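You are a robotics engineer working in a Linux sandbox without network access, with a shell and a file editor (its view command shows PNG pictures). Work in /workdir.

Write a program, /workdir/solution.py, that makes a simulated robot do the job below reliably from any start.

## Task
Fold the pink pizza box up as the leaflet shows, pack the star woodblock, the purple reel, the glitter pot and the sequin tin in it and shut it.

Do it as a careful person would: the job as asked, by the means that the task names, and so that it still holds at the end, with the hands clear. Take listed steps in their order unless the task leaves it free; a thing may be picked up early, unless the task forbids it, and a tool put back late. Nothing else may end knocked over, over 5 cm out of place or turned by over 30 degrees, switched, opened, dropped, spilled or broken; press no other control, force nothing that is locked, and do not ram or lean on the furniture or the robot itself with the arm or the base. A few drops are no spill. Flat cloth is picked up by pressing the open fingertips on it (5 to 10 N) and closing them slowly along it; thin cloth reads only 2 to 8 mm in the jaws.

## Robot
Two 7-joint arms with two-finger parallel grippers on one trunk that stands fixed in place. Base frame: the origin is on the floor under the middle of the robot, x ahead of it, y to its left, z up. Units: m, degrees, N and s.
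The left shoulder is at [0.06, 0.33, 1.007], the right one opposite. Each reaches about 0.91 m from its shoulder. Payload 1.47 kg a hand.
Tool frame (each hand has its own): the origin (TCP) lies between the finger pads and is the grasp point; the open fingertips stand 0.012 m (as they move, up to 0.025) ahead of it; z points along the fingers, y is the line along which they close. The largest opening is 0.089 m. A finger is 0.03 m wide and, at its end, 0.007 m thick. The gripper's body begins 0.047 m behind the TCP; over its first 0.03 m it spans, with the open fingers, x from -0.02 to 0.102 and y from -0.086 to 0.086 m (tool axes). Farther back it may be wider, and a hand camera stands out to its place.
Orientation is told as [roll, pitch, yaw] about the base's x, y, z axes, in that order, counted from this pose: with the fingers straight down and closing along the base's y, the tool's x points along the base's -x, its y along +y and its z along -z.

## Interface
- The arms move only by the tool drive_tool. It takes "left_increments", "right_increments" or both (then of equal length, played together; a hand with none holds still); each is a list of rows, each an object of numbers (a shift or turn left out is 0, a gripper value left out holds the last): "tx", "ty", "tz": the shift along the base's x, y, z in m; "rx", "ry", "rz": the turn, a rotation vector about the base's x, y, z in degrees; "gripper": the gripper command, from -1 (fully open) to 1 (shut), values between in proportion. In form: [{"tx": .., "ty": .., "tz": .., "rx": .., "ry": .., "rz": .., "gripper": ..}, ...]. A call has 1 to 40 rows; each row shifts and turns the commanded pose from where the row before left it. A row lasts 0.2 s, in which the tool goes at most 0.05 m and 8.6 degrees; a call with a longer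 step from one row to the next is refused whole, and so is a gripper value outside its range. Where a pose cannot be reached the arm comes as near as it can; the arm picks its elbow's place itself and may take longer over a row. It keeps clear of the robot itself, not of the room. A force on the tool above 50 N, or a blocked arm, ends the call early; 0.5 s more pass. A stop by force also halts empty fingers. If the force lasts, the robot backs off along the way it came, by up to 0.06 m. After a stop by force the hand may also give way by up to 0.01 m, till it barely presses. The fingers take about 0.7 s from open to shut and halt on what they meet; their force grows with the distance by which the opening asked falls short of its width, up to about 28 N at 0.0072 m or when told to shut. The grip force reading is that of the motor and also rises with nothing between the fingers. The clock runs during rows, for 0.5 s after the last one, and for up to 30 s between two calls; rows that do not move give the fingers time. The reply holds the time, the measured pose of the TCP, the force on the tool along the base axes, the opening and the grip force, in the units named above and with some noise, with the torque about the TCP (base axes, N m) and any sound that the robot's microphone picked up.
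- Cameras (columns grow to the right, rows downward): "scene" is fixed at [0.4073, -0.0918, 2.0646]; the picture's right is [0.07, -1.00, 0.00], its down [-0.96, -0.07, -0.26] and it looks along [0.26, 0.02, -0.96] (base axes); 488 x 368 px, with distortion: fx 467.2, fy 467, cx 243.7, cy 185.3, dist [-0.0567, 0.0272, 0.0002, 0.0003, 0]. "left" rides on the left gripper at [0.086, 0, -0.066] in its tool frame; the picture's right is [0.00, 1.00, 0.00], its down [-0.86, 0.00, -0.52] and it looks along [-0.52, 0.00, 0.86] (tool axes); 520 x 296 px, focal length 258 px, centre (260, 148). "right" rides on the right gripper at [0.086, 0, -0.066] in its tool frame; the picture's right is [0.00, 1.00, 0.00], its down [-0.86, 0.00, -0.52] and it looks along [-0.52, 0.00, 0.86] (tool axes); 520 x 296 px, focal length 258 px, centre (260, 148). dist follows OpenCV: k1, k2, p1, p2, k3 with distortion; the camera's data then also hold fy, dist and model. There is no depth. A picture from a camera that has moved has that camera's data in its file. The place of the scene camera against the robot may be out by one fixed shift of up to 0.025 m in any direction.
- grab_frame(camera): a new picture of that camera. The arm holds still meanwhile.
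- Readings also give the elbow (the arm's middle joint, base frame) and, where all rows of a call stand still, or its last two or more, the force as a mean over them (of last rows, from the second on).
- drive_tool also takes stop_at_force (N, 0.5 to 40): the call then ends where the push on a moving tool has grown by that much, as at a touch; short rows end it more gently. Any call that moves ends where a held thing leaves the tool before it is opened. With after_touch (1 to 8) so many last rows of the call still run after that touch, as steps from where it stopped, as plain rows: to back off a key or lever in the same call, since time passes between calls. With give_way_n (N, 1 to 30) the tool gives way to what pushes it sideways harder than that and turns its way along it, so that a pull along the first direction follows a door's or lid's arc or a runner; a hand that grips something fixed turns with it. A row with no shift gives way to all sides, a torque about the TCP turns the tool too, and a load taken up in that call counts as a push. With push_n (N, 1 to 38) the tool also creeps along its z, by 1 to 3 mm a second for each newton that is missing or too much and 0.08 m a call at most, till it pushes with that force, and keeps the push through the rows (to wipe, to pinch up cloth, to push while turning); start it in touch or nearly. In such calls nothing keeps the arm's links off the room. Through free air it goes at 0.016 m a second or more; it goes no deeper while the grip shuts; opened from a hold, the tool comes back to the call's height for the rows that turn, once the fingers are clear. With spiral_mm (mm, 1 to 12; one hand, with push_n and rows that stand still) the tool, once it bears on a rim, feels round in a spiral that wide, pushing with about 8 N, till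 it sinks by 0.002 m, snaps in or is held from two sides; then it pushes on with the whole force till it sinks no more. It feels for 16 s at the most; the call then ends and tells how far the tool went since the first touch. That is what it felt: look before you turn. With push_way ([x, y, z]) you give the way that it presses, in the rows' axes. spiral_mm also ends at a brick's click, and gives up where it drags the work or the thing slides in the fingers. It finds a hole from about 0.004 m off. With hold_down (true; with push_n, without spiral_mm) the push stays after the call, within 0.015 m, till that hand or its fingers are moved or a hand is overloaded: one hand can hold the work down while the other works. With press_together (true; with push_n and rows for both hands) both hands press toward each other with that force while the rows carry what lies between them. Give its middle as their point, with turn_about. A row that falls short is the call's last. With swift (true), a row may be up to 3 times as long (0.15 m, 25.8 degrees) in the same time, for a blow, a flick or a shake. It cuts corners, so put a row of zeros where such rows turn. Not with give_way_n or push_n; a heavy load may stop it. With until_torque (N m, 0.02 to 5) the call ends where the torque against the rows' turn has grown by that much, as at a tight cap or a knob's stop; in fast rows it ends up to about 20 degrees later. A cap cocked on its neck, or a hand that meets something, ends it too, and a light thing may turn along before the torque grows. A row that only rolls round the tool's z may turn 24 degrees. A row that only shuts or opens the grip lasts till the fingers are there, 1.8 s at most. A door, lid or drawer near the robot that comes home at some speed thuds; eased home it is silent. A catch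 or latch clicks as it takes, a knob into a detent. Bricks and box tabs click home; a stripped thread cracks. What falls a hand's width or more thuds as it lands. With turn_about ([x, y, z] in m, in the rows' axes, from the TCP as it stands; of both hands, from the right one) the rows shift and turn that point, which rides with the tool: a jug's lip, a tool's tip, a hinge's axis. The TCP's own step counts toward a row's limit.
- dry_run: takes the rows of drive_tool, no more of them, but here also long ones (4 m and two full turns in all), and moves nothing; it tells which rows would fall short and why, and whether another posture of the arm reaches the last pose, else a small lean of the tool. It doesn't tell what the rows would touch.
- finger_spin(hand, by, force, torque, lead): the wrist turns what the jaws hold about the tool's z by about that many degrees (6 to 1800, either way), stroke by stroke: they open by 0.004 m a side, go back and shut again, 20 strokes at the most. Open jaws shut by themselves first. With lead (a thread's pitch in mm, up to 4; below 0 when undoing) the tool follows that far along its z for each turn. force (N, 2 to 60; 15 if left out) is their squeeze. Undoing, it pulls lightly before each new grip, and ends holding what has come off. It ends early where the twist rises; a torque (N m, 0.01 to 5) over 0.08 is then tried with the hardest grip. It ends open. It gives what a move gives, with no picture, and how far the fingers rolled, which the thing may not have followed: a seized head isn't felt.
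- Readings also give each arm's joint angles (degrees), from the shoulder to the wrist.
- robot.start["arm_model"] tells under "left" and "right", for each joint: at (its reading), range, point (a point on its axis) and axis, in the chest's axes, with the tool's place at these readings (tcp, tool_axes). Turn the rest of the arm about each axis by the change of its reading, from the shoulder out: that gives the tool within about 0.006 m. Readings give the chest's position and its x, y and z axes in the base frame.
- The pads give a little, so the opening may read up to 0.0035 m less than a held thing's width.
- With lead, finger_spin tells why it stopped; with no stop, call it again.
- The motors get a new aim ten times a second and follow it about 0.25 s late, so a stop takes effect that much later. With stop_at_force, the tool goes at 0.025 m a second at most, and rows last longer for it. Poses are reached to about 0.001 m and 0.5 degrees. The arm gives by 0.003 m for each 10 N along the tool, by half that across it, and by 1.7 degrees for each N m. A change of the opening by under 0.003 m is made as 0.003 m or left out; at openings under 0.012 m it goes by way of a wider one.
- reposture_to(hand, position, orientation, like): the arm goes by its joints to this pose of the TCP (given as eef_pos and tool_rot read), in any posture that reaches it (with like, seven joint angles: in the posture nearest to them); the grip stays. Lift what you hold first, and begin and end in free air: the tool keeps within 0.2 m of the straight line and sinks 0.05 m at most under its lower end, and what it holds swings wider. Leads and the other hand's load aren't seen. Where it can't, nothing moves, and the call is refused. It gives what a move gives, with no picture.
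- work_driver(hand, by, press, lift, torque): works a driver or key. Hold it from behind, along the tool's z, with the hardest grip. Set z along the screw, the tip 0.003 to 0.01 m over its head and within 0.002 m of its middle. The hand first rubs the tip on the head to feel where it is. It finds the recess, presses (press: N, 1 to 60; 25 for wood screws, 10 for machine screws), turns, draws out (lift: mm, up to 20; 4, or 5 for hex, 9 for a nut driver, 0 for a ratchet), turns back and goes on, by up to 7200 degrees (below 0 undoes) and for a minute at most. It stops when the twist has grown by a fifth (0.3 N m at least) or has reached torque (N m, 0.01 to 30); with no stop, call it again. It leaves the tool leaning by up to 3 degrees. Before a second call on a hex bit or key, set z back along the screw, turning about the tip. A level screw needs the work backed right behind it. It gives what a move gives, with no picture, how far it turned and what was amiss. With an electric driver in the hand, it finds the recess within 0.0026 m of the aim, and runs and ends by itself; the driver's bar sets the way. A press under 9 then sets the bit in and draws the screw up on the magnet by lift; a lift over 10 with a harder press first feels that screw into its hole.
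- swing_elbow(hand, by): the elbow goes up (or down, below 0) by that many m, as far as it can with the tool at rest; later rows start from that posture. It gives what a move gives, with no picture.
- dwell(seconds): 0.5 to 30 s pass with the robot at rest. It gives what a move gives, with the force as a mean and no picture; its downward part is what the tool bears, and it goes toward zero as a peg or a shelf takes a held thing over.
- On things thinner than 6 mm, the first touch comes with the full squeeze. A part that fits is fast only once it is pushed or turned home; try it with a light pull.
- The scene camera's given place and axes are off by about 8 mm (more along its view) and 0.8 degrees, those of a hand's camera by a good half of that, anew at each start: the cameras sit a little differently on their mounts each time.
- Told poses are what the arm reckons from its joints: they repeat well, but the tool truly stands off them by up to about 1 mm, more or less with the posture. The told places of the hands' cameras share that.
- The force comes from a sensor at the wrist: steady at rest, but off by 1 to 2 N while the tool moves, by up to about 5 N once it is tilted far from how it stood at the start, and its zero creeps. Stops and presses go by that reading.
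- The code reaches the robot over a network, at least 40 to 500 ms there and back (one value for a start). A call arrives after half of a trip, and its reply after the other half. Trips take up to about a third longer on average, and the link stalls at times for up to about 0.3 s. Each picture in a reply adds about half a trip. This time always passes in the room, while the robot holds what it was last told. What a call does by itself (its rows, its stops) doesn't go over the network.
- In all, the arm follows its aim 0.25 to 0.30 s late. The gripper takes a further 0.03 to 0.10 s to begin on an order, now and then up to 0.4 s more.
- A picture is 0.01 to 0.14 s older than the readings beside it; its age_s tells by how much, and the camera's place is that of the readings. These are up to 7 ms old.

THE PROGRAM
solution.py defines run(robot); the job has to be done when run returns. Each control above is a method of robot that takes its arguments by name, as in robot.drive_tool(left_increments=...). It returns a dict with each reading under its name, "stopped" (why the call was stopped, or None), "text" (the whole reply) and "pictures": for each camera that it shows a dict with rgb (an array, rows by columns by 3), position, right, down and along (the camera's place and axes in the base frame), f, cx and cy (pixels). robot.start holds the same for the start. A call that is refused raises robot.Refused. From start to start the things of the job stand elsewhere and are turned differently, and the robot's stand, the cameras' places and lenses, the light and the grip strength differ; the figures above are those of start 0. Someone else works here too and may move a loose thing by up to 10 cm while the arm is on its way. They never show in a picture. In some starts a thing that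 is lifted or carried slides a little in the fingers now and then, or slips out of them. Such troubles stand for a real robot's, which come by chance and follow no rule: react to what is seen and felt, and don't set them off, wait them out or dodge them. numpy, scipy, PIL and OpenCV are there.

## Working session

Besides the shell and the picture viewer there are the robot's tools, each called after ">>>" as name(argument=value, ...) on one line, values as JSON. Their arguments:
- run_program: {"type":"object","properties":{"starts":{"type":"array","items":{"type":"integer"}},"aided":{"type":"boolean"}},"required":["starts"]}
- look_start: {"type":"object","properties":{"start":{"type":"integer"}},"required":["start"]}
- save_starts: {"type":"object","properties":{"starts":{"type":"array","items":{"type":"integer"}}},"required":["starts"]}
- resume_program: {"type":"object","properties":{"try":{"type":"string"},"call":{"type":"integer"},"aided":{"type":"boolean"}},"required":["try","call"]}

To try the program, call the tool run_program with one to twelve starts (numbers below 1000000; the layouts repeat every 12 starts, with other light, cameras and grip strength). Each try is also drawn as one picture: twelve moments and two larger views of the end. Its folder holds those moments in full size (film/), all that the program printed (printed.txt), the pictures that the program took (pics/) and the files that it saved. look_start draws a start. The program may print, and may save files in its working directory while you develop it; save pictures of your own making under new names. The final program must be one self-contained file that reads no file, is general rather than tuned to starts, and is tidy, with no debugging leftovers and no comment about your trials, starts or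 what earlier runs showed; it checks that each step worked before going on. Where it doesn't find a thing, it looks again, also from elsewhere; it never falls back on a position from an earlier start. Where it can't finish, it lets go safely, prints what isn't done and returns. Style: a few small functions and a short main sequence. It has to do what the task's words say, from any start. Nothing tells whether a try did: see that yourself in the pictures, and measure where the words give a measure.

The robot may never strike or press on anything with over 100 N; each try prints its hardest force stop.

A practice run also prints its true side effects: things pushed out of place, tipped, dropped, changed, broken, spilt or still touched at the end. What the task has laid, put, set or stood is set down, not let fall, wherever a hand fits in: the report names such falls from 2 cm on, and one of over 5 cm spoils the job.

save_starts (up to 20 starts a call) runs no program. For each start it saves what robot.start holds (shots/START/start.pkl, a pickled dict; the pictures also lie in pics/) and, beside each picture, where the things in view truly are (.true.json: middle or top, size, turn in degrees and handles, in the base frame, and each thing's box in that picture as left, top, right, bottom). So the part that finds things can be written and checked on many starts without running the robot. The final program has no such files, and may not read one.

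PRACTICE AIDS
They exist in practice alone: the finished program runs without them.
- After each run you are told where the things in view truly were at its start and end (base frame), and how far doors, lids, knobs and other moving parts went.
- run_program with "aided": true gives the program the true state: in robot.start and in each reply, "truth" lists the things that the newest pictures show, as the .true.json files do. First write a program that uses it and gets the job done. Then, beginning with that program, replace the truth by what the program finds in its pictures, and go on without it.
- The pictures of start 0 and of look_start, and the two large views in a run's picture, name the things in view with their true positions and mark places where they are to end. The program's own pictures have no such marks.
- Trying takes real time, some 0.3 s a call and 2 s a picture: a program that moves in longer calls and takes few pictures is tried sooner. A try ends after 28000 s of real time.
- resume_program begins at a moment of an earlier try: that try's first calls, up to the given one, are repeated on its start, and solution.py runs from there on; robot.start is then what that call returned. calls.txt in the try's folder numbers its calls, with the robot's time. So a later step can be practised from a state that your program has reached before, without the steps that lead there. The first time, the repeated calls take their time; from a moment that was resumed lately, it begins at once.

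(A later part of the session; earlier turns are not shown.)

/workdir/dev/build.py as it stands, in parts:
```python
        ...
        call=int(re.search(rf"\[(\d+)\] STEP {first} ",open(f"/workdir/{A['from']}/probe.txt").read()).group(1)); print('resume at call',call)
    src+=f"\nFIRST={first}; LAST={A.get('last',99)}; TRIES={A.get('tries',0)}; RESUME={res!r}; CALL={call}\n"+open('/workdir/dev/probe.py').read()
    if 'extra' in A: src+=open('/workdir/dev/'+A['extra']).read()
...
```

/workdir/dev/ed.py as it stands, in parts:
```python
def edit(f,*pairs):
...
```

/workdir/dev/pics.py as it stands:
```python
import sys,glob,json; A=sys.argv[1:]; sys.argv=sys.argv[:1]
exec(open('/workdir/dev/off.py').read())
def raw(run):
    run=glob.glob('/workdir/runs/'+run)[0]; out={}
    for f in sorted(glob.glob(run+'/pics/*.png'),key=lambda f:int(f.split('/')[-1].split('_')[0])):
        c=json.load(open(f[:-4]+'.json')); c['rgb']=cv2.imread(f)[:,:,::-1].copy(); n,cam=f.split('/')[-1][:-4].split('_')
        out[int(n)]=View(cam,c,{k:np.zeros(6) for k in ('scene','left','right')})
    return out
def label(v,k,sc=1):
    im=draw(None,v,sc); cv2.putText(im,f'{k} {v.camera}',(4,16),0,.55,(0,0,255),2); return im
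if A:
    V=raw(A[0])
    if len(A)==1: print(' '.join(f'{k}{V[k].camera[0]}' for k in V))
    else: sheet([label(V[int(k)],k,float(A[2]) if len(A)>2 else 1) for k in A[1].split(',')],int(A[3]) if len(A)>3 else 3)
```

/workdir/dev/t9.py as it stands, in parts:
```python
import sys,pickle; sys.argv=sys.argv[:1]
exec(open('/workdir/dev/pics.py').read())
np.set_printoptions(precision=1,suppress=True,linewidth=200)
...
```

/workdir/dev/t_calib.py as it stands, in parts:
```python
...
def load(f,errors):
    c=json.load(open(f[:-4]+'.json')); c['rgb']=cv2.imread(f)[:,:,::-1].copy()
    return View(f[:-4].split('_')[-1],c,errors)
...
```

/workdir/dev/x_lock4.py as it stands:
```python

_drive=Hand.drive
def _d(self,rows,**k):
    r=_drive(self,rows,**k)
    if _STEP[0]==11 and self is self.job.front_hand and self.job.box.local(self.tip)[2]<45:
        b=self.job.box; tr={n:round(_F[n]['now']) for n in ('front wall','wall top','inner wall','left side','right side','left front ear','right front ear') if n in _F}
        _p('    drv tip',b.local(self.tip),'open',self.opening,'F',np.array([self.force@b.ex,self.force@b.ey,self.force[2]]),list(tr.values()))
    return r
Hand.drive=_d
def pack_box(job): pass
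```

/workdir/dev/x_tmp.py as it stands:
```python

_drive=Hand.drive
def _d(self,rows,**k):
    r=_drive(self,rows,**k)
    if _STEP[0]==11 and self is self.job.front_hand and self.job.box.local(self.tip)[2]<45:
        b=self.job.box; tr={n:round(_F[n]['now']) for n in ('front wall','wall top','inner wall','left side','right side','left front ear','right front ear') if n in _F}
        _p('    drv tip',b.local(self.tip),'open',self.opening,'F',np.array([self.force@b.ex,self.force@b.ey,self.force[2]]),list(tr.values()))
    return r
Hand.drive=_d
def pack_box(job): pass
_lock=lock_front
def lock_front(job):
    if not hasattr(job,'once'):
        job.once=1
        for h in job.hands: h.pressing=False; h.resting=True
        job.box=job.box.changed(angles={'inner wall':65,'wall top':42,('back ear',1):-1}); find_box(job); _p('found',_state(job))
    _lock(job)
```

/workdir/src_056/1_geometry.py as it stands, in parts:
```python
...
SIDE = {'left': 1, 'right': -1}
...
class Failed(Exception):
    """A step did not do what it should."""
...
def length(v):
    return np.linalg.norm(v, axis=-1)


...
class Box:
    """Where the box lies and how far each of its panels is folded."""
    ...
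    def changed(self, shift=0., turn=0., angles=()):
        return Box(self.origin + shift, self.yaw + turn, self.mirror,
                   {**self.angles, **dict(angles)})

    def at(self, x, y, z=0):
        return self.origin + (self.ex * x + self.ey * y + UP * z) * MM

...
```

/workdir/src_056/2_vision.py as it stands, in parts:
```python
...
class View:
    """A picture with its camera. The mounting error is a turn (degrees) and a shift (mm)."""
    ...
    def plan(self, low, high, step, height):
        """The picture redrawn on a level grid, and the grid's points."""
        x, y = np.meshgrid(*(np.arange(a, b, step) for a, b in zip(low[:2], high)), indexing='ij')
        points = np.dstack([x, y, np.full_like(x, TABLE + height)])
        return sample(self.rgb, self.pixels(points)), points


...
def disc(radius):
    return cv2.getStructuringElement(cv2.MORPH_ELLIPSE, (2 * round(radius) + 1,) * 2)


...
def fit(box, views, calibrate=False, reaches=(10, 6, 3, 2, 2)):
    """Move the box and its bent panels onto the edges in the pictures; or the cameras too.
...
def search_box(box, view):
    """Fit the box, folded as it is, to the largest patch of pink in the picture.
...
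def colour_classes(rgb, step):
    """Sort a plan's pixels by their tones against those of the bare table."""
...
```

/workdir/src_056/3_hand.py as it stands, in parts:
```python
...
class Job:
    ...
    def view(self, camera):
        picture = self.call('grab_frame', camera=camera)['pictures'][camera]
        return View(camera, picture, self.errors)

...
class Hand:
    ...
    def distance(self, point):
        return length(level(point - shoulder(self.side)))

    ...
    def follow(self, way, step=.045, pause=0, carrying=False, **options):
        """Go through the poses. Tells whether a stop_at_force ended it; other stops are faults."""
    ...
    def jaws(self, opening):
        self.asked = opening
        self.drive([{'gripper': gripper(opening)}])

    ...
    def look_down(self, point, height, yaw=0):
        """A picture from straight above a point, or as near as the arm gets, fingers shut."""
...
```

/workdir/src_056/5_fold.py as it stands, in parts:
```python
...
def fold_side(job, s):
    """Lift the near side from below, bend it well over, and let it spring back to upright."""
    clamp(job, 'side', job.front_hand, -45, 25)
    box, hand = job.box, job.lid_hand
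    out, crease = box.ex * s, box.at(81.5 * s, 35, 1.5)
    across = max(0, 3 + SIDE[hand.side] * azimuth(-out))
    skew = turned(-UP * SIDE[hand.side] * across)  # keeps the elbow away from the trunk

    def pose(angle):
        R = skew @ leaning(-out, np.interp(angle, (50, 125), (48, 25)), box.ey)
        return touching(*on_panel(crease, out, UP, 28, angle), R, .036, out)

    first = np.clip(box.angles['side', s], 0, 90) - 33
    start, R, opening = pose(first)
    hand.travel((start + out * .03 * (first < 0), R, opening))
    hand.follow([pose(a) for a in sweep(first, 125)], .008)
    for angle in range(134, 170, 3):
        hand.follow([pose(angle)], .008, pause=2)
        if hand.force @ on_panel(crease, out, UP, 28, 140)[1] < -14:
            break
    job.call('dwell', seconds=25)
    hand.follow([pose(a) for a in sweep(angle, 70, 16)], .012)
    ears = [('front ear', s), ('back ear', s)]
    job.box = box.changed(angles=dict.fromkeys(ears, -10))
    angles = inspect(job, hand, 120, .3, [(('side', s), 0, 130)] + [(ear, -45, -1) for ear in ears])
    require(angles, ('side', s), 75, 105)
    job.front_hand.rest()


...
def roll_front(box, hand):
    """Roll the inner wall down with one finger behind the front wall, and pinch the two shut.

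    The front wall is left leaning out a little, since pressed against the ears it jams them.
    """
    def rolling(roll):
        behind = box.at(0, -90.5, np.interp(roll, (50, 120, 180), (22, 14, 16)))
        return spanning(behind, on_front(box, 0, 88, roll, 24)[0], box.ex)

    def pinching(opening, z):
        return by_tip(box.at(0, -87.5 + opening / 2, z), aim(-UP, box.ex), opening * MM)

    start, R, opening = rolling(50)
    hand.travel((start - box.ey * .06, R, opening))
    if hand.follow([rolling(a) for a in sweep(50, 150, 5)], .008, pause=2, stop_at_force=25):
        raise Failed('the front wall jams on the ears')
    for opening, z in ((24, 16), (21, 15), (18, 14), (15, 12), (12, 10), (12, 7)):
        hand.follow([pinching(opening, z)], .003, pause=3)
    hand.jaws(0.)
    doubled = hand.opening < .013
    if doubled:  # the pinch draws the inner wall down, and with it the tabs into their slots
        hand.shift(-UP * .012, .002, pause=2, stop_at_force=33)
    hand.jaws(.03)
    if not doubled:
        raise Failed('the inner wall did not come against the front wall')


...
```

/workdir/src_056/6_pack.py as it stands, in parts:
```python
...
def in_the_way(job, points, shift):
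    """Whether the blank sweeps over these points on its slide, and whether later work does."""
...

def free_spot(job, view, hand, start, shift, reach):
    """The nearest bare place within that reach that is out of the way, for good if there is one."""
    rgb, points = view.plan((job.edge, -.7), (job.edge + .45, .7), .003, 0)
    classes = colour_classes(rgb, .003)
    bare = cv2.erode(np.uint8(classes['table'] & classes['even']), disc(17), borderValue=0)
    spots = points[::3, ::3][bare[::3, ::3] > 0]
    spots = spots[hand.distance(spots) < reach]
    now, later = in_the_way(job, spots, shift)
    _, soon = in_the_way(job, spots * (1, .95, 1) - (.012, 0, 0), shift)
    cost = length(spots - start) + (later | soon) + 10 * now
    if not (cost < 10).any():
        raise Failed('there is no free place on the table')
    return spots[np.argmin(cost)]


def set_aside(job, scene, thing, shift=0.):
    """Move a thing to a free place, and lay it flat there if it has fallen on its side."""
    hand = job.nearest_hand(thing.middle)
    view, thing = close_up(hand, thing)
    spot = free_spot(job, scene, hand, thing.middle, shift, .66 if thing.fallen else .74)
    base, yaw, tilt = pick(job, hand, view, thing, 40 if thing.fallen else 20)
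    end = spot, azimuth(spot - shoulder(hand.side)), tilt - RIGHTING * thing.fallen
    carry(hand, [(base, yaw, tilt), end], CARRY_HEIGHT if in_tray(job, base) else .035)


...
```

>>> run_program(starts=[24,34,28,31,26,27])

```text
start 24: the program ran to its end; ended at 1292 s after 652 calls; force stops 0; side effects: none; picture: runs/056_start24/film.png
truly, at the start (base frame, m): pink pizza box middle [0.672, -0.222, 0.741], turned 10.0 degrees; star woodblock middle [0.779, 0.016, 0.752], turned -37.0 degrees; pink pizza box inside top [0.672, -0.22, 0.743], turned 10.0 degrees; purple reel middle [0.697, 0.182, 0.75], turned -25.0 degrees; glitter pot middle [0.612, 0.229, 0.752], turned 99.0 degrees; sequin tin middle [0.882, -0.176, 0.75], turned -95.0 degrees; pink pizza box left back ear middle [0.554, -0.137, 0.741], turned to 0.0 degrees (shut 90.0, open 0.0); pink pizza box left side middle [0.573, -0.24, 0.741], turned to 0.0 degrees (shut 90.0, open 0.0); pink pizza box left lid wing middle [0.545, -0.033, 0.741], turned to 0.0 degrees (shut 90.0, open 0.0); pink pizza box left front ear middle [0.592, -0.345, 0.741], turned to 0.0 degrees (shut 90.0, open 0.0); pink pizza box back wall middle [0.653, -0.118, 0.741], turned to -0.0 degrees (shut 90.0, open 0.0); pink pizza box lid flap middle [0.618, 0.075, 0.741], turned to 0.0 degrees (shut 90.0, open 0.0); pink pizza box lid middle [0.635, -0.019, 0.741], turned to 0.0 degrees (shut 90.0, open 0.0); pink pizza box front wall middle [0.691, -0.326, 0.741], turned to -0.0 degrees (shut 90.0, open 0.0); pink pizza box wall top middle [0.695, -0.348, 0.741], turned to 0.0 degrees (shut 90.0, open 0.0)
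truly, at the end (base frame, m): pink pizza box middle [0.596, 0.075, 0.741], turned -178.0 degrees; pink pizza box inside top [0.596, 0.073, 0.743], turned -178.0 degrees; pink pizza box wall top middle [0.593, 0.158, 0.78], turned to 82.2 degrees (shut 90.0, open 0.0); pink pizza box front wall middle [0.593, 0.161, 0.761], turned to 89.3 degrees (shut 90.0, open 0.0)
truly, parts that move: pink pizza box left back ear turns from 90 (shut) to 0 (open) degrees: 0 at the start, -52.3 to 172 on the way, 90.2 at the end; pink pizza box left side turns from 90 (shut) to 0 (open) degrees: 0 at the start, 0 to 152.3 on the way, 90 at the end; pink pizza box left lid wing turns from 90 (shut) to 0 (open) degrees: 0 at the start, 0 to 153.4 on the way, 87.1 at the end; pink pizza box left front ear turns from 90 (shut) to 0 (open) degrees: 0 at the start, -52.3 to 166.4 on the way, 89.5 at the end; pink pizza box back wall turns from 90 (shut) to 0 (open) degrees: -0 at the start, -0 to 90.7 on the way, 86.6 at the end; pink pizza box lid flap turns from 90 (shut) to 0 (open) degrees: 0 at the start, -0.1 to 110.1 on the way, 85.8 at the end; pink pizza box lid turns from 90 (shut) to 0 (open) degrees: 0 at the start, -2.3 to 93.1 on the way, 93.1 at the end; pink pizza box front wall turns from 90 (shut) to 0 (open) degrees: -0 at the start, -0 to 90.9 on the way, 89.3 at the end
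locking the front wall: the inner wall did not come against the front wall
locking the front wall: the inner wall did not come against the front wall
packing the star woodblock: the star woodblock has been moved
The box is folded, packed and shut.

start 34: the program ran to its end; ended at 1166 s after 560 calls; force stops 0; side effects: none; picture: runs/056_start34/film.png
truly, at the start (base frame, m): pink pizza box middle [0.655, 0.031, 0.741], turned 169.0 degrees; star woodblock middle [0.769, 0.324, 0.752], turned -120.0 degrees; pink pizza box inside top [0.655, 0.029, 0.743], turned 169.0 degrees; purple reel middle [0.611, 0.269, 0.75], turned 140.0 degrees; glitter pot middle [0.691, 0.261, 0.752], turned -27.0 degrees; sequin tin middle [0.825, -0.307, 0.75], turned -12.0 degrees; pink pizza box right front ear middle [0.577, 0.155, 0.741], turned to 0.0 degrees (shut 90.0, open 0.0); pink pizza box right back ear middle [0.537, -0.053, 0.741], turned to 0.0 degrees (shut 90.0, open 0.0); pink pizza box right lid wing middle [0.526, -0.157, 0.741], turned to 0.0 degrees (shut 90.0, open 0.0); pink pizza box right side middle [0.556, 0.05, 0.741], turned to 0.0 degrees (shut 90.0, open 0.0); pink pizza box inner wall middle [0.683, 0.179, 0.741], turned to 0.0 degrees (shut 90.0, open 0.0); pink pizza box wall top middle [0.679, 0.157, 0.741], turned to 0.0 degrees (shut 90.0, open 0.0); pink pizza box lid middle [0.616, -0.172, 0.741], turned to 0.0 degrees (shut 90.0, open 0.0); pink pizza box back wall middle [0.635, -0.073, 0.741], turned to -0.0 degrees (shut 90.0, open 0.0); pink pizza box front wall middle [0.675, 0.135, 0.741], turned to -0.0 degrees (shut 90.0, open 0.0); pink pizza box lid flap middle [0.598, -0.266, 0.741], turned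 to 0.0 degrees (shut 90.0, open 0.0)
truly, at the end (base frame, m): pink pizza box middle [0.541, -0.079, 0.741], turned -2.0 degrees; pink pizza box inside top [0.541, -0.077, 0.743], turned -2.0 degrees; glitter pot middle [0.508, -0.114, 0.755], turned -24.0 degrees; pink pizza box wall top middle [0.538, -0.162, 0.78], turned to 80.4 degrees (shut 90.0, open 0.0); pink pizza box front wall middle [0.537, -0.165, 0.761], turned to 89.3 degrees (shut 90.0, open 0.0); pink pizza box inner wall middle [0.538, -0.158, 0.762], turned to 98.4 degrees (shut 90.0, open 0.0); pink pizza box left side middle [0.459, -0.075, 0.761], turned to 88.8 degrees (shut 90.0, open 0.0); pink pizza box left lid wing middle [0.465, -0.071, 0.766], turned to 94.6 degrees (shut 90.0, open 0.0)
truly, parts that move: pink pizza box right front ear turns from 90 (shut) to 0 (open) degrees: 0 at the start, -28.4 to 163 on the way, 89.5 at the end; pink pizza box right back ear turns from 90 (shut) to 0 (open) degrees: 0 at the start, -28.3 to 171.2 on the way, 89.6 at the end; pink pizza box right lid wing turns from 90 (shut) to 0 (open) degrees: 0 at the start, 0 to 156.6 on the way, 86.9 at the end; pink pizza box right side turns from 90 (shut) to 0 (open) degrees: 0 at the start, 0 to 146.3 on the way, 88.8 at the end; pink pizza box inner wall turns from 90 (shut) to 0 (open) degrees: 0 at the start, 0 to 102.2 on the way, 98.4 at the end; pink pizza box wall top turns from 90 (shut) to 0 (open) degrees: 0 at the start, 0 to 91.2 on the way, 80.4 at the end; pink pizza box lid turns from 90 (shut) to 0 (open) degrees: 0 at the start, -0.6 to 92.8 on the way, 92.8 at the end; pink pizza box back wall turns from 90 (shut) to 0 (open) degrees: -0 at the start, -0.1 to 90.7 on the way,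 86.8 at the end
bringing the blank to the edge: the purple reel has been moved
locking the front wall: the inner wall did not come against the front wall
The box is folded, packed and shut.

start 28: the program ran to its end; ended at 1187 s after 627 calls; force stops 0; side effects: none; picture: runs/056_start28/film.png
truly, at the start (base frame, m): pink pizza box middle [0.642, -0.334, 0.741], turned 6.0 degrees; star woodblock middle [0.638, 0.179, 0.752], turned 124.0 degrees; pink pizza box inside top [0.642, -0.332, 0.743], turned 6.0 degrees; purple reel middle [0.868, 0.13, 0.75], turned -111.0 degrees; glitter pot middle [0.821, -0.206, 0.752], turned 76.0 degrees; sequin tin middle [0.718, -0.56, 0.75], turned -7.0 degrees; pink pizza box lid flap middle [0.611, -0.033, 0.741], turned to 0.0 degrees (shut 90.0, open 0.0); pink pizza box left lid wing middle [0.53, -0.135, 0.741], turned to 0.0 degrees (shut 90.0, open 0.0); pink pizza box lid middle [0.621, -0.128, 0.741], turned to 0.0 degrees (shut 90.0, open 0.0); pink pizza box right lid wing middle [0.712, -0.116, 0.741], turned to 0.0 degrees (shut 90.0, open 0.0); pink pizza box left back ear middle [0.532, -0.239, 0.741], turned to 0.0 degrees (shut 90.0, open 0.0); pink pizza box back wall middle [0.631, -0.228, 0.741], turned to -0.0 degrees (shut 90.0, open 0.0)
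truly, at the end (base frame, m): pink pizza box middle [0.546, 0.08, 0.741], turned -179.0 degrees; pink pizza box inside top [0.546, 0.078, 0.743], turned -179.0 degrees; pink pizza box wall top middle [0.545, 0.163, 0.78], turned to 81.8 degrees (shut 90.0, open 0.0); pink pizza box front wall middle [0.545, 0.167, 0.761], turned to 89.3 degrees (shut 90.0, open 0.0); pink pizza box inner wall middle [0.545, 0.16, 0.762], turned to 97.3 degrees (shut 90.0, open 0.0); pink pizza box lid flap middle [0.545, 0.155, 0.766], turned to 86.5 degrees (shut 90.0, open 0.0); pink pizza box right side middle [0.464, 0.079, 0.761], turned to 88.8 degrees (shut 90.0, open 0.0); pink pizza box right lid wing middle [0.47, 0.075, 0.766], turned to 92.7 degrees (shut 90.0, open 0.0)
truly, parts that move: pink pizza box lid flap turns from 90 (shut) to 0 (open) degrees: 0 at the start, -0.2 to 116.2 on the way, 86.5 at the end; pink pizza box left lid wing turns from 90 (shut) to 0 (open) degrees: 0 at the start, 0 to 161.2 on the way, 87.5 at the end; pink pizza box lid turns from 90 (shut) to 0 (open) degrees: 0 at the start, -0.9 to 92.5 on the way, 92.5 at the end; pink pizza box right lid wing turns from 90 (shut) to 0 (open) degrees: 0 at the start, 0 to 172 on the way, 92.7 at the end; pink pizza box left back ear turns from 90 (shut) to 0 (open) degrees: 0 at the start, -30.2 to 169.2 on the way, 89.2 at the end; pink pizza box back wall turns from 90 (shut) to 0 (open) degrees: -0 at the start, -0 to 90.7 on the way, 87.2 at the end; pink pizza box left side turns from 90 (shut) to 0 (open) degrees: 0 at the start, 0 to 146.8 on the way, 88.8 at the end; pink pizza box left front ear turns from 90 (shut) to 0 (open) degrees: 0 at the start, -30.2 to 164 on the way, 89.5 at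 the end
locking the front wall: the inner wall did not come against the front wall
locking the front wall: the inner wall did not come against the front wall
packing the star woodblock: the star woodblock has been moved
The box is folded, packed and shut.

start 31: the program ran to its end; ended at 1267 s after 620 calls; force stops 0; side effects: none; picture: runs/056_start31/film.png
truly, at the start (base frame, m): pink pizza box middle [0.596, -0.262, 0.741], turned 173.0 degrees; star woodblock middle [0.82, -0.131, 0.752], turned 144.0 degrees; pink pizza box inside top [0.596, -0.264, 0.743], turned 173.0 degrees; purple reel middle [0.911, -0.153, 0.75], turned -7.0 degrees; glitter pot middle [0.736, 0.069, 0.752], turned -3.0 degrees; sequin tin middle [0.778, -0.337, 0.75], turned 136.0 degrees; pink pizza box right back ear middle [0.484, -0.354, 0.741], turned to 0.0 degrees (shut 90.0, open 0.0); pink pizza box right side middle [0.496, -0.25, 0.741], turned to 0.0 degrees (shut 90.0, open 0.0); pink pizza box back wall middle [0.584, -0.367, 0.741], turned to -0.0 degrees (shut 90.0, open 0.0); pink pizza box right lid wing middle [0.481, -0.459, 0.741], turned to 0.0 degrees (shut 90.0, open 0.0); pink pizza box right front ear middle [0.509, -0.144, 0.741], turned to 0.0 degrees (shut 90.0, open 0.0); pink pizza box lid middle [0.572, -0.467, 0.741], turned to 0.0 degrees (shut 90.0, open 0.0); pink pizza box front wall middle [0.609, -0.157, 0.741], turned to -0.0 degrees (shut 90.0, open 0.0); pink pizza box left back ear middle [0.683, -0.378, 0.741], turned to 0.0 degrees (shut 90.0, open 0.0); pink pizza box left side middle [0.696, -0.274, 0.741], turned to 0.0 degrees (shut 90.0, open 0.0); pink pizza box wall top middle [0.612, -0.135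, 0.741], turned to 0.0 degrees (shut 90.0, open 0.0)
truly, at the end (base frame, m): pink pizza box middle [0.551, -0.078, 0.741], turned -1.0 degrees; pink pizza box inside top [0.551, -0.076, 0.743], turned -1.0 degrees; glitter pot middle [0.52, -0.113, 0.755], turned 18.0 degrees; pink pizza box wall top middle [0.55, -0.161, 0.78], turned to 83.7 degrees (shut 90.0, open 0.0); pink pizza box front wall middle [0.55, -0.164, 0.761], turned to 89.3 degrees (shut 90.0, open 0.0); pink pizza box inner wall middle [0.55, -0.158, 0.762], turned to 95.9 degrees (shut 90.0, open 0.0); pink pizza box left side middle [0.469, -0.076, 0.761], turned to 88.9 degrees (shut 90.0, open 0.0); pink pizza box left lid wing middle [0.475, -0.072, 0.765], turned to 93.9 degrees (shut 90.0, open 0.0)
truly, parts that move: pink pizza box right back ear turns from 90 (shut) to 0 (open) degrees: 0 at the start, -27.9 to 170.7 on the way, 90.2 at the end; pink pizza box right side turns from 90 (shut) to 0 (open) degrees: 0 at the start, 0 to 146.1 on the way, 88.9 at the end; pink pizza box back wall turns from 90 (shut) to 0 (open) degrees: -0 at the start, -0 to 90.8 on the way, 86.8 at the end; pink pizza box right lid wing turns from 90 (shut) to 0 (open) degrees: 0 at the start, 0 to 165.1 on the way, 89.1 at the end; pink pizza box right front ear turns from 90 (shut) to 0 (open) degrees: 0 at the start, -27.9 to 163.6 on the way, 89.5 at the end; pink pizza box lid turns from 90 (shut) to 0 (open) degrees: 0 at the start, -0.7 to 93 on the way, 93 at the end; pink pizza box front wall turns from 90 (shut) to 0 (open) degrees: -0 at the start, -0 to 90.8 on the way, 89.3 at the end; pink pizza box left back ear turns from 90 (shut) to 0 (open) degrees: 0 at the start, -35.8 to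 171.2 on the way, 90.6 at the end
locking the front wall: the inner wall did not come against the front wall
locking the front wall: the inner wall did not come against the front wall
The box is folded, packed and shut.

start 26: the program ran to its end; ended at 242 s after 164 calls; force stops 0; side effects: none; picture: runs/056_start26/film.png
truly, at the start (base frame, m): pink pizza box middle [0.643, -0.013, 0.741], turned 165.0 degrees; star woodblock middle [0.639, 0.229, 0.752], turned 118.0 degrees; pink pizza box inside top [0.643, -0.014, 0.743], turned 165.0 degrees; purple reel middle [0.882, 0.126, 0.75], turned 174.0 degrees; glitter pot middle [0.77, -0.177, 0.752], turned 107.0 degrees; sequin tin middle [0.763, -0.376, 0.75], turned -67.0 degrees; pink pizza box right lid wing middle [0.5, -0.19, 0.741], turned to 0.0 degrees (shut 90.0, open 0.0); pink pizza box right back ear middle [0.519, -0.088, 0.741], turned to 0.0 degrees (shut 90.0, open 0.0); pink pizza box lid middle [0.589, -0.212, 0.741], turned to 0.0 degrees (shut 90.0, open 0.0); pink pizza box lid flap middle [0.564, -0.304, 0.741], turned to 0.0 degrees (shut 90.0, open 0.0); pink pizza box right front ear middle [0.575, 0.117, 0.741], turned to 0.0 degrees (shut 90.0, open 0.0); pink pizza box right side middle [0.546, 0.014, 0.741], turned to 0.0 degrees (shut 90.0, open 0.0); pink pizza box back wall middle [0.616, -0.115, 0.741], turned to -0.0 degrees (shut 90.0, open 0.0); pink pizza box left lid wing middle [0.677, -0.238, 0.741], turned to 0.0 degrees (shut 90.0, open 0.0); pink pizza box front wall middle [0.671, 0.089, 0.741], turned to -0.0 degrees (shut 90.0, open 0.0); pink pizza box wall top middle [0.677, 0.111, 0.741], turned to 0.0 degrees (shut 90.0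, open 0.0)
truly, at the end (base frame, m): pink pizza box middle [0.569, 0.068, 0.742], turned 169.0 degrees; star woodblock middle [0.724, 0.244, 0.752], turned 83.0 degrees; pink pizza box inside top [0.568, 0.067, 0.743], turned 169.0 degrees; purple reel middle [0.766, 0.129, 0.75], turned 173.0 degrees; glitter pot middle [0.74, -0.286, 0.752], turned 99.0 degrees; sequin tin middle [0.763, -0.376, 0.75], turned -67.0 degrees; pink pizza box lid flap middle [0.509, -0.228, 0.741], turned to 0.0 degrees (shut 90.0, open 0.0); pink pizza box right front ear middle [0.491, 0.193, 0.742], turned to 0.0 degrees (shut 90.0, open 0.0); pink pizza box right lid wing middle [0.438, -0.118, 0.742], turned to 0.0 degrees (shut 90.0, open 0.0); pink pizza box inner wall middle [0.598, 0.215, 0.742], turned to -0.0 degrees (shut 90.0, open 0.0); pink pizza box lid middle [0.528, -0.134, 0.741], turned to 0.0 degrees (shut 90.0, open 0.0); pink pizza box wall top middle [0.594, 0.194, 0.742], turned to -0.0 degrees (shut 90.0, open 0.0); pink pizza box right side middle [0.47, 0.088, 0.742], turned to 0.0 degrees (shut 90.0, open 0.0)
truly, parts that move: pink pizza box right lid wing turns from 90 (shut) to 0 (open) degrees: 0 at the start, 0 to 0 on the way, 0 at the end; pink pizza box right back ear turns from 90 (shut) to 0 (open) degrees: 0 at the start, 0 to 0.1 on the way, 0.1 at the end; pink pizza box lid turns from 90 (shut) to 0 (open) degrees: 0 at the start, 0 to 0 on the way, 0 at the end; pink pizza box lid flap turns from 90 (shut) to 0 (open) degrees: 0 at the start, 0 to 0 on the way, 0 at the end; pink pizza box right front ear turns from 90 (shut) to 0 (open) degrees: 0 at the start, 0 to 0 on the way, 0 at the end; pink pizza box right side turns from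 90 (shut) to 0 (open) degrees: 0 at the start, 0 to 0 on the way, 0 at the end; pink pizza box back wall turns from 90 (shut) to 0 (open) degrees: -0 at the start, -0 to -0 on the way, -0 at the end; pink pizza box left lid wing turns from 90 (shut) to 0 (open) degrees: 0 at the start, 0 to 0 on the way, 0 at the end
making room: there is no free place on the table
making room: there is no free place on the table
making room: there is no free place on the table
making room: there is no free place on the table
making room: there is no free place on the table
making room: there is no free place on the table
Not done: making room, and what comes after it.

start 27: the program ran to its end; ended at 682 s after 328 calls; force stops 0; side effects: none; picture: runs/056_start27/film.png
truly, at the start (base frame, m): pink pizza box middle [0.607, -0.03, 0.741], turned -172.0 degrees; star woodblock middle [0.625, 0.287, 0.752], turned 32.0 degrees; pink pizza box inside top [0.607, -0.032, 0.743], turned -172.0 degrees; purple reel middle [0.716, 0.243, 0.75], turned -120.0 degrees; glitter pot middle [0.527, 0.218, 0.752], turned -147.0 degrees; sequin tin middle [0.8, -0.225, 0.75], turned -98.0 degrees; pink pizza box right back ear middle [0.521, -0.147, 0.741], turned to 0.0 degrees (shut 90.0, open 0.0); pink pizza box right side middle [0.507, -0.043, 0.741], turned to 0.0 degrees (shut 90.0, open 0.0); pink pizza box right lid wing middle [0.544, -0.249, 0.741], turned to 0.0 degrees (shut 90.0, open 0.0); pink pizza box back wall middle [0.621, -0.135, 0.741], turned to -0.0 degrees (shut 90.0, open 0.0); pink pizza box right front ear middle [0.493, 0.062, 0.741], turned to 0.0 degrees (shut 90.0, open 0.0); pink pizza box lid middle [0.634, -0.234,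 0.741], turned to 0.0 degrees (shut 90.0, open 0.0); pink pizza box front wall middle [0.593, 0.075, 0.741], turned to -0.0 degrees (shut 90.0, open 0.0); pink pizza box wall top middle [0.59, 0.097, 0.741], turned to 0.0 degrees (shut 90.0, open 0.0); pink pizza box inner wall middle [0.587, 0.119, 0.741], turned to 0.0 degrees (shut 90.0, open 0.0); pink pizza box left back ear middle [0.72, -0.121, 0.741], turned to 0.0 degrees (shut 90.0, open 0.0)
truly, at the end (base frame, m): pink pizza box middle [0.517, -0.063, 0.742], turned -3.0 degrees; star woodblock middle [0.625, 0.287, 0.752], turned 32.0 degrees; pink pizza box inside top [0.517, -0.061, 0.743], turned -3.0 degrees; purple reel middle [0.716, 0.243, 0.75], turned -120.0 degrees; glitter pot middle [0.577, 0.371, 0.752], turned -128.0 degrees; sequin tin middle [0.8, -0.225, 0.75], turned -98.0 degrees; pink pizza box lid flap middle [0.534, 0.239, 0.742], turned to 0.0 degrees (shut 90.0, open 0.0); pink pizza box left front ear middle [0.454, -0.144, 0.761], turned to 86.5 degrees (shut 90.0, open 0.0); pink pizza box wall top middle [0.511, -0.172, 0.774], turned to 56.6 degrees (shut 90.0, open 0.0); pink pizza box left lid wing middle [0.438, 0.151, 0.742], turned to 0.0 degrees (shut 90.0, open 0.0); pink pizza box inner wall middle [0.512, -0.154, 0.786], turned to 45.5 degrees (shut 90.0, open 0.0); pink pizza box front wall middle [0.512, -0.161, 0.756], turned to 51.1 degrees (shut 90.0, open 0.0); pink pizza box lid middle [0.529, 0.143, 0.742], turned to -0.0 degrees (shut 90.0, open 0.0); pink pizza box right front ear middle [0.571, -0.151, 0.762], turned to 86.5 degrees (shut 90.0, open 0.0); pink pizza box left side middle [0.435, -0.058, 0.761], turned to 89.3 degrees (shut 90.0, open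 0.0)
truly, parts that move: pink pizza box right back ear turns from 90 (shut) to 0 (open) degrees: 0 at the start, -27.5 to 0 on the way, -12.8 at the end; pink pizza box right side turns from 90 (shut) to 0 (open) degrees: 0 at the start, 0 to 145.6 on the way, 87.1 at the end; pink pizza box right lid wing turns from 90 (shut) to 0 (open) degrees: 0 at the start, 0 to 0 on the way, 0 at the end; pink pizza box back wall turns from 90 (shut) to 0 (open) degrees: -0 at the start, -0.3 to 0.1 on the way, 0 at the end; pink pizza box right front ear turns from 90 (shut) to 0 (open) degrees: 0 at the start, -27.5 to 164.1 on the way, 86.5 at the end; pink pizza box lid turns from 90 (shut) to 0 (open) degrees: 0 at the start, -0.1 to 0.1 on the way, -0 at the end; pink pizza box front wall turns from 90 (shut) to 0 (open) degrees: -0 at the start, -0 to 90.9 on the way, 51.1 at the end; pink pizza box wall top turns from 90 (shut) to 0 (open) degrees: 0 at the start, 0 to 97.9 on the way, 56.6 at the end
locking the front wall: the inner wall did not come against the front wall
locking the front wall: the inner wall did not come against the front wall
locking the front wall: the inner wall did not come against the front wall
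locking the front wall: the inner wall did not come against the front wall
Not done: locking the front wall, and what comes after it.
```

```bash
cd /workdir; python3 dev/pics.py 056_start26
```

```text
0r 4s 5s 8r 13r 18r 23r 27s 30r 35r 39r 52s 55l 59l 73s 85s 86s 89l 93l 98l 104l 111r 114r 119r 123r 127s 130l 133l 145s 148l 151s 152s 156l 159s 160s 164l 167s 168s 171l 174s 175s 178l 181s 182s 187l
```

View /workdir/runs/056_start26/film.png

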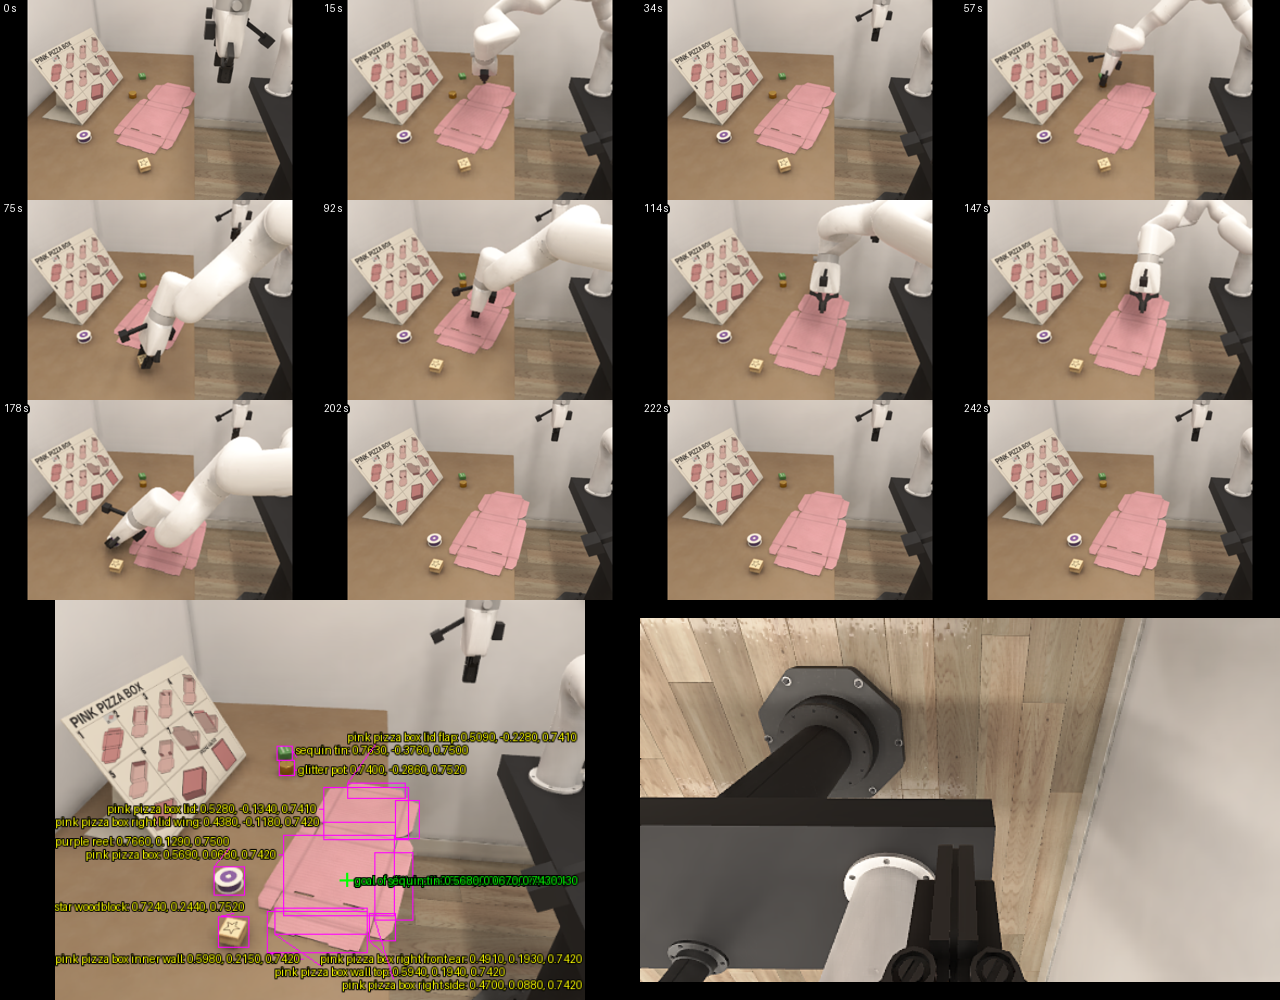

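```bash
cd /workdir; cat > /tmp/e5.py <<'EOF'
import sys; sys.path.insert(0,'/workdir/dev')
from ed import edit
edit('5_fold.py',
(('''    for opening, z in ((24, 16)''','''    hand.jaws(0.)
    doubled'''),
'''    # moving down as they close, the fingers draw along an inner wall that has stayed too high
    heights = (15, 14, 12, 10, 7) if box.angles['inner wall'] > 50 else (6,) * 5
    hand.follow([pinching(24, 15), pinching(27, heights[0])], .004, pause=2)
    for opening, z in zip((24, 21, 18, 15, 12), heights):
        hand.follow([pinching(opening, z)], .003, pause=3)
'''),
('range(134, 170, 3)','range(134, 159, 3)'),('[1] < -14:','[1] < -13.5:'),
('''    if doubled:  # the pinch draws the inner wall down, and with it the tabs into their slots
''','''    if doubled:
'''))
edit('6_pack.py',
(('def free_spot(','def set_aside('),
'''def bare_spots(job, view):
    """The places in a picture where the table is bare for 5 cm around."""
    rgb, points = view.plan((job.edge, -.7), (job.edge + .45, .7), .003, 0)
    classes = colour_classes(rgb, .003)
    bare = cv2.erode(np.uint8(classes['table'] & classes['even']), disc(17), borderValue=0)
    return points[::3, ::3][bare[::3, ::3] > 0]


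def free_spot(job, scene, hand, start, shift, reach):
    """The nearest bare place within that reach that is out of the way, for good if there is one."""
    def costs(spots):
        now, later = in_the_way(job, spots, shift)
        _, soon = in_the_way(job, spots * (1, .95, 1) - (.012, 0, 0), shift)
        return length(spots - start) + (later | soon) + 10 * (now | (hand.distance(spots) > reach))

    spots = bare_spots(job, scene)
    if not (costs(spots) < 1).any():
        aside = np.array([job.edge + .14, .42 * SIDE[hand.side], 0])
        spots = np.concatenate([spots, bare_spots(job, hand.look_down(aside, .4))])
    if not (costs(spots) < 10).any():
        raise Failed('there is no free place on the table')
    return spots[np.argmin(costs(spots))]


'''))
EOF
python3 /tmp/e5.py; sed -n '/^def roll_front/,/^def lid_axes/p' src/5_fold.py; cp dev/x_lock4.py dev/x_tmp.py; sed -i '/def pack_box/d' dev/x_tmp.py; python3 dev/build.py extra=x_tmp.py
```

```text
def roll_front(box, hand):
    """Roll the inner wall down with one finger behind the front wall, and pinch the two shut.

    The front wall is left leaning out a little, since pressed against the ears it jams them.
    """
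    def rolling(roll):
        behind = box.at(0, -90.5, np.interp(roll, (50, 120, 180), (22, 14, 16)))
        return spanning(behind, on_front(box, 0, 88, roll, 24)[0], box.ex)

    def pinching(opening, z):
        return by_tip(box.at(0, -87.5 + opening / 2, z), aim(-UP, box.ex), opening * MM)

    start, R, opening = rolling(50)
    hand.travel((start - box.ey * .06, R, opening))
    if hand.follow([rolling(a) for a in sweep(50, 150, 5)], .008, pause=2, stop_at_force=25):
        raise Failed('the front wall jams on the ears')
    # moving down as they close, the fingers draw along an inner wall that has stayed too high
    heights = (15, 14, 12, 10, 7) if box.angles['inner wall'] > 50 else (6,) * 5
    hand.follow([pinching(24, 15), pinching(27, heights[0])], .004, pause=2)
    for opening, z in zip((24, 21, 18, 15, 12), heights):
        hand.follow([pinching(opening, z)], .003, pause=3)
    hand.jaws(0.)
    doubled = hand.opening < .013
    if doubled:
        hand.shift(-UP * .012, .002, pause=2, stop_at_force=33)
    hand.jaws(.03)
    if not doubled:
        raise Failed('the inner wall did not come against the front wall')


def lock_front(job):
    """Double the front wall over the ears, and press on it until both tabs have clicked home."""
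    box, hand = hold_for_front(job)
    if not job.clicks:
        roll_front(box, hand)
        job.box = box.changed(angles={'inner wall': 65})
    for x in (0, -45, 45):
        if job.clicks < 2 or not x:
            hand.travel(by_tip(box.at(x, -82, 52), aim(-UP, box.ex), 0.), .03 if x else .085)
        if job.clicks < 2:
            hand.touch_down()
            hand.press(15)
            hand.release()
    if not job.clicks:
        raise Failed('the tabs did not click into their slots')
    job.box = box.changed(angles=LOCKED)
    require(inspect(job, hand, -80, .28, [('front wall', 40, 100)]), 'front wall', 80, 100)
    job.box = job.box.changed(angles=LOCKED)
    job.lid_hand.rest()


def lid_axes(box, angle):
1504 lines
```

>>> resume_program(try="056_start26", call=164, aided=true)

```text
start 26: the program ran to its end; ended at 255 s after 24 calls; force stops 0; side effects: none; picture: runs/057_start26/film.png
truly, at the start (base frame, m): pink pizza box middle [0.643, -0.013, 0.741], turned 165.0 degrees; star woodblock middle [0.639, 0.229, 0.752], turned 118.0 degrees; pink pizza box inside top [0.643, -0.014, 0.743], turned 165.0 degrees; purple reel middle [0.882, 0.126, 0.75], turned 174.0 degrees; glitter pot middle [0.77, -0.177, 0.752], turned 107.0 degrees; sequin tin middle [0.763, -0.376, 0.75], turned -67.0 degrees; pink pizza box right lid wing middle [0.5, -0.19, 0.741], turned to 0.0 degrees (shut 90.0, open 0.0); pink pizza box right back ear middle [0.519, -0.088, 0.741], turned to 0.0 degrees (shut 90.0, open 0.0); pink pizza box lid middle [0.589, -0.212, 0.741], turned to 0.0 degrees (shut 90.0, open 0.0); pink pizza box lid flap middle [0.564, -0.304, 0.741], turned to 0.0 degrees (shut 90.0, open 0.0); pink pizza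 box right front ear middle [0.575, 0.117, 0.741], turned to 0.0 degrees (shut 90.0, open 0.0); pink pizza box right side middle [0.546, 0.014, 0.741], turned to 0.0 degrees (shut 90.0, open 0.0); pink pizza box back wall middle [0.616, -0.115, 0.741], turned to -0.0 degrees (shut 90.0, open 0.0); pink pizza box left lid wing middle [0.677, -0.238, 0.741], turned to 0.0 degrees (shut 90.0, open 0.0); pink pizza box front wall middle [0.671, 0.089, 0.741], turned to -0.0 degrees (shut 90.0, open 0.0); pink pizza box wall top middle [0.677, 0.111, 0.741], turned to 0.0 degrees (shut 90.0, open 0.0)
truly, at the end (base frame, m): pink pizza box middle [0.569, 0.068, 0.742], turned 169.0 degrees; star woodblock middle [0.724, 0.244, 0.752], turned 83.0 degrees; pink pizza box inside top [0.568, 0.067, 0.743], turned 169.0 degrees; purple reel middle [0.766, 0.129, 0.75], turned 173.0 degrees; glitter pot middle [0.74, -0.286, 0.752], turned 99.0 degrees; sequin tin middle [0.763, -0.376, 0.75], turned -67.0 degrees; pink pizza box lid flap middle [0.509, -0.228, 0.741], turned to 0.0 degrees (shut 90.0, open 0.0); pink pizza box right front ear middle [0.491, 0.193, 0.742], turned to 0.0 degrees (shut 90.0, open 0.0); pink pizza box right lid wing middle [0.438, -0.118, 0.742], turned to 0.0 degrees (shut 90.0, open 0.0); pink pizza box inner wall middle [0.598, 0.215, 0.742], turned to -0.0 degrees (shut 90.0, open 0.0); pink pizza box lid middle [0.528, -0.134, 0.741], turned to 0.0 degrees (shut 90.0, open 0.0); pink pizza box wall top middle [0.594, 0.194, 0.742], turned to -0.0 degrees (shut 90.0, open 0.0); pink pizza box right side middle [0.47, 0.088, 0.742], turned to 0.0 degrees (shut 90.0, open 0.0)
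truly, parts that move: pink pizza box right lid wing turns from 90 (shut) to 0 (open) degrees: 0 at the start, 0 to 0 on the way, 0 at the end; pink pizza box right back ear turns from 90 (shut) to 0 (open) degrees: 0 at the start, 0 to 0.1 on the way, 0.1 at the end; pink pizza box lid turns from 90 (shut) to 0 (open) degrees: 0 at the start, 0 to 0 on the way, 0 at the end; pink pizza box lid flap turns from 90 (shut) to 0 (open) degrees: 0 at the start, 0 to 0 on the way, 0 at the end; pink pizza box right front ear turns from 90 (shut) to 0 (open) degrees: 0 at the start, 0 to 0 on the way, 0 at the end; pink pizza box right side turns from 90 (shut) to 0 (open) degrees: 0 at the start, 0 to 0 on the way, 0 at the end; pink pizza box back wall turns from 90 (shut) to 0 (open) degrees: -0 at the start, -0 to -0 on the way, -0 at the end; pink pizza box left lid wing turns from 90 (shut) to 0 (open) degrees: 0 at the start, 0 to 0 on the way, 0 at the end
finding the blank: the box is not to be seen
finding the blank: the box is not to be seen
finding the blank: the box is not to be seen
finding the blank: the box is not to be seen
Not done: finding the blank, and what comes after it.
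```

```bash
cd /workdir; cut -c1-200 runs/057_start26/probe.txt | head -64
```

```text
[0] STEP 1 finding the blank [] t=242
[8]   calibrate q0.29 [584.6  32.9] 168.2 err [ 15.6 -35.1  -0.8] 
[8] !!!! the box is not to be seen []
[17]   calibrate q0.33 [584.6  32.8] 168.2 err [ 15.6 -35.2  -0.8] 
[17] !!!! the box is not to be seen []
[24]   calibrate q0.30 [584.7  32.9] 168.2 err [ 15.7 -35.1  -0.8] 
[24] !!!! the box is not to be seen []
```

```bash
cd /workdir; ls shots | tr '\n' ' '; cat > dev/t10.py <<'EOF'
import sys,pickle; sys.argv=sys.argv[:1]
exec(open('/workdir/dev/pics.py').read())
def test(tag,v):
    box,q=search_box(Box(np.zeros(3),0),v)
    back=fit(box.changed(box.at(0,140)-box.origin,180),[v])[1]
    print(tag,'eye',np.round(v.eye,2).tolist(),f'q {q:.2f} turned {back:.2f}',flush=True)
for run in sorted(glob.glob('/workdir/runs/04[45]*')+glob.glob('/workdir/runs/05[67]*')):
    f=sorted([f for f in glob.glob(run+'/pics/*scene.png') if '/000' not in f])[0]
    c=json.load(open(f[:-4]+'.json')); c['rgb']=cv2.imread(f)[:,:,::-1].copy()
    test(run[-11:],View('scene',c,{'scene':np.zeros(6)}))
EOF
python3 dev/t10.py
```

```text
0 1 10 11 2 3 4 5 6 7 8 9 044_start12 eye [0.6, -0.21, 1.71] q 0.84 turned 0.31
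044_start14 eye [0.42, 0.06, 1.72] q 0.87 turned 0.41
044_start15 eye [0.48, -0.12, 1.69] q 0.90 turned 0.32
044_start17 eye [0.42, -0.36, 1.71] q 0.84 turned 0.37
044_start18 eye [0.48, -0.0, 1.7] q 0.90 turned 0.40
044_start20 eye [0.37, 0.11, 1.73] q 0.81 turned 0.45
045_start12 eye [0.6, -0.21, 1.71] q 0.85 turned 0.31
045_start13 eye [0.42, 0.21, 1.9] q 0.82 turned 0.37
045_start16 eye [0.48, -0.16, 1.79] q 0.84 turned 0.36
045_start21 eye [0.5, 0.18, 1.66] q 0.74 turned 0.36
045_start22 eye [0.31, 0.07, 1.69] q 0.88 turned 0.34
045_start23 eye [0.3, -0.65, 1.67] q 0.69 turned 0.32
056_start24 eye [0.48, -0.0, 1.71] q 0.88 turned 0.36
056_start26 eye [0.55, 0.67, 1.32] q 0.61 turned 0.36
056_start27 eye [0.52, -0.16, 1.69] q 0.78 turned 0.28
056_start28 eye [0.39, -0.21, 1.87] q 0.78 turned 0.30
056_start31 eye [0.35, -0.04, 2.05] q 0.88 turned 0.41
056_start34 eye [0.38, 0.03, 1.72] q 0.89 turned 0.40
057_start26 eye [0.55, 0.67, 1.32] q 0.49 turned 0.33
```

>>> save_starts(starts=[100,101,102,103,104,105,106,107,108,109,110,111,112,113,114,115,116,117,118,119])

```text
shots/100: start.pkl, pics/000_scene.true.json, pics/000_right.true.json, pics/000_left.true.json
shots/101: start.pkl, pics/000_scene.true.json, pics/000_right.true.json, pics/000_left.true.json
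shots/102: start.pkl, pics/000_scene.true.json, pics/000_right.true.json, pics/000_left.true.json
shots/103: start.pkl, pics/000_scene.true.json, pics/000_right.true.json, pics/000_left.true.json
shots/104: start.pkl, pics/000_scene.true.json, pics/000_right.true.json, pics/000_left.true.json
shots/105: start.pkl, pics/000_scene.true.json, pics/000_right.true.json, pics/000_left.true.json
shots/106: start.pkl, pics/000_scene.true.json, pics/000_right.true.json, pics/000_left.true.json
shots/107: start.pkl, pics/000_scene.true.json, pics/000_right.true.json, pics/000_left.true.json
shots/108: start.pkl, pics/000_scene.true.json, pics/000_right.true.json, pics/000_left.true.json
shots/109: start.pkl, pics/000_scene.true.json, pics/000_right.true.json, pics/000_left.true.json
shots/110: start.pkl, pics/000_scene.true.json, pics/000_right.true.json, pics/000_left.true.json
shots/111: start.pkl, pics/000_scene.true.json, pics/000_right.true.json, pics/000_left.true.json
shots/112: start.pkl, pics/000_scene.true.json, pics/000_right.true.json, pics/000_left.true.json
shots/113: start.pkl, pics/000_scene.true.json, pics/000_right.true.json, pics/000_left.true.json
shots/114: start.pkl, pics/000_scene.true.json, pics/000_right.true.json, pics/000_left.true.json
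shots/115: start.pkl, pics/000_scene.true.json, pics/000_right.true.json, pics/000_left.true.json
shots/116: start.pkl, pics/000_scene.true.json, pics/000_right.true.json, pics/000_left.true.json
shots/117: start.pkl, pics/000_scene.true.json, pics/000_right.true.json, pics/000_left.true.json
shots/118: start.pkl, pics/000_scene.true.json, pics/000_right.true.json, pics/000_left.true.json
shots/119: start.pkl, pics/000_scene.true.json, pics/000_right.true.json, pics/000_left.true.json
```

>>> save_starts(starts=[120,121,122,123,124,125,126,127,128,129,130,131,132,133,134,135,136,137,138,139])

```text
shots/120: start.pkl, pics/000_scene.true.json, pics/000_right.true.json, pics/000_left.true.json
shots/121: start.pkl, pics/000_scene.true.json, pics/000_right.true.json, pics/000_left.true.json
shots/122: start.pkl, pics/000_scene.true.json, pics/000_right.true.json, pics/000_left.true.json
shots/123: start.pkl, pics/000_scene.true.json, pics/000_right.true.json, pics/000_left.true.json
shots/124: start.pkl, pics/000_scene.true.json, pics/000_right.true.json, pics/000_left.true.json
shots/125: start.pkl, pics/000_scene.true.json, pics/000_right.true.json, pics/000_left.true.json
shots/126: start.pkl, pics/000_scene.true.json, pics/000_right.true.json, pics/000_left.true.json
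shots/127: start.pkl, pics/000_scene.true.json, pics/000_right.true.json, pics/000_left.true.json
shots/128: start.pkl, pics/000_scene.true.json, pics/000_right.true.json, pics/000_left.true.json
shots/129: start.pkl, pics/000_scene.true.json, pics/000_right.true.json, pics/000_left.true.json
shots/130: start.pkl, pics/000_scene.true.json, pics/000_right.true.json, pics/000_left.true.json
shots/131: start.pkl, pics/000_scene.true.json, pics/000_right.true.json, pics/000_left.true.json
shots/132: start.pkl, pics/000_scene.true.json, pics/000_right.true.json, pics/000_left.true.json
shots/133: start.pkl, pics/000_scene.true.json, pics/000_right.true.json, pics/000_left.true.json
shots/134: start.pkl, pics/000_scene.true.json, pics/000_right.true.json, pics/000_left.true.json
shots/135: start.pkl, pics/000_scene.true.json, pics/000_right.true.json, pics/000_left.true.json
shots/136: start.pkl, pics/000_scene.true.json, pics/000_right.true.json, pics/000_left.true.json
shots/137: start.pkl, pics/000_scene.true.json, pics/000_right.true.json, pics/000_left.true.json
shots/138: start.pkl, pics/000_scene.true.json, pics/000_right.true.json, pics/000_left.true.json
shots/139: start.pkl, pics/000_scene.true.json, pics/000_right.true.json, pics/000_left.true.json
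```

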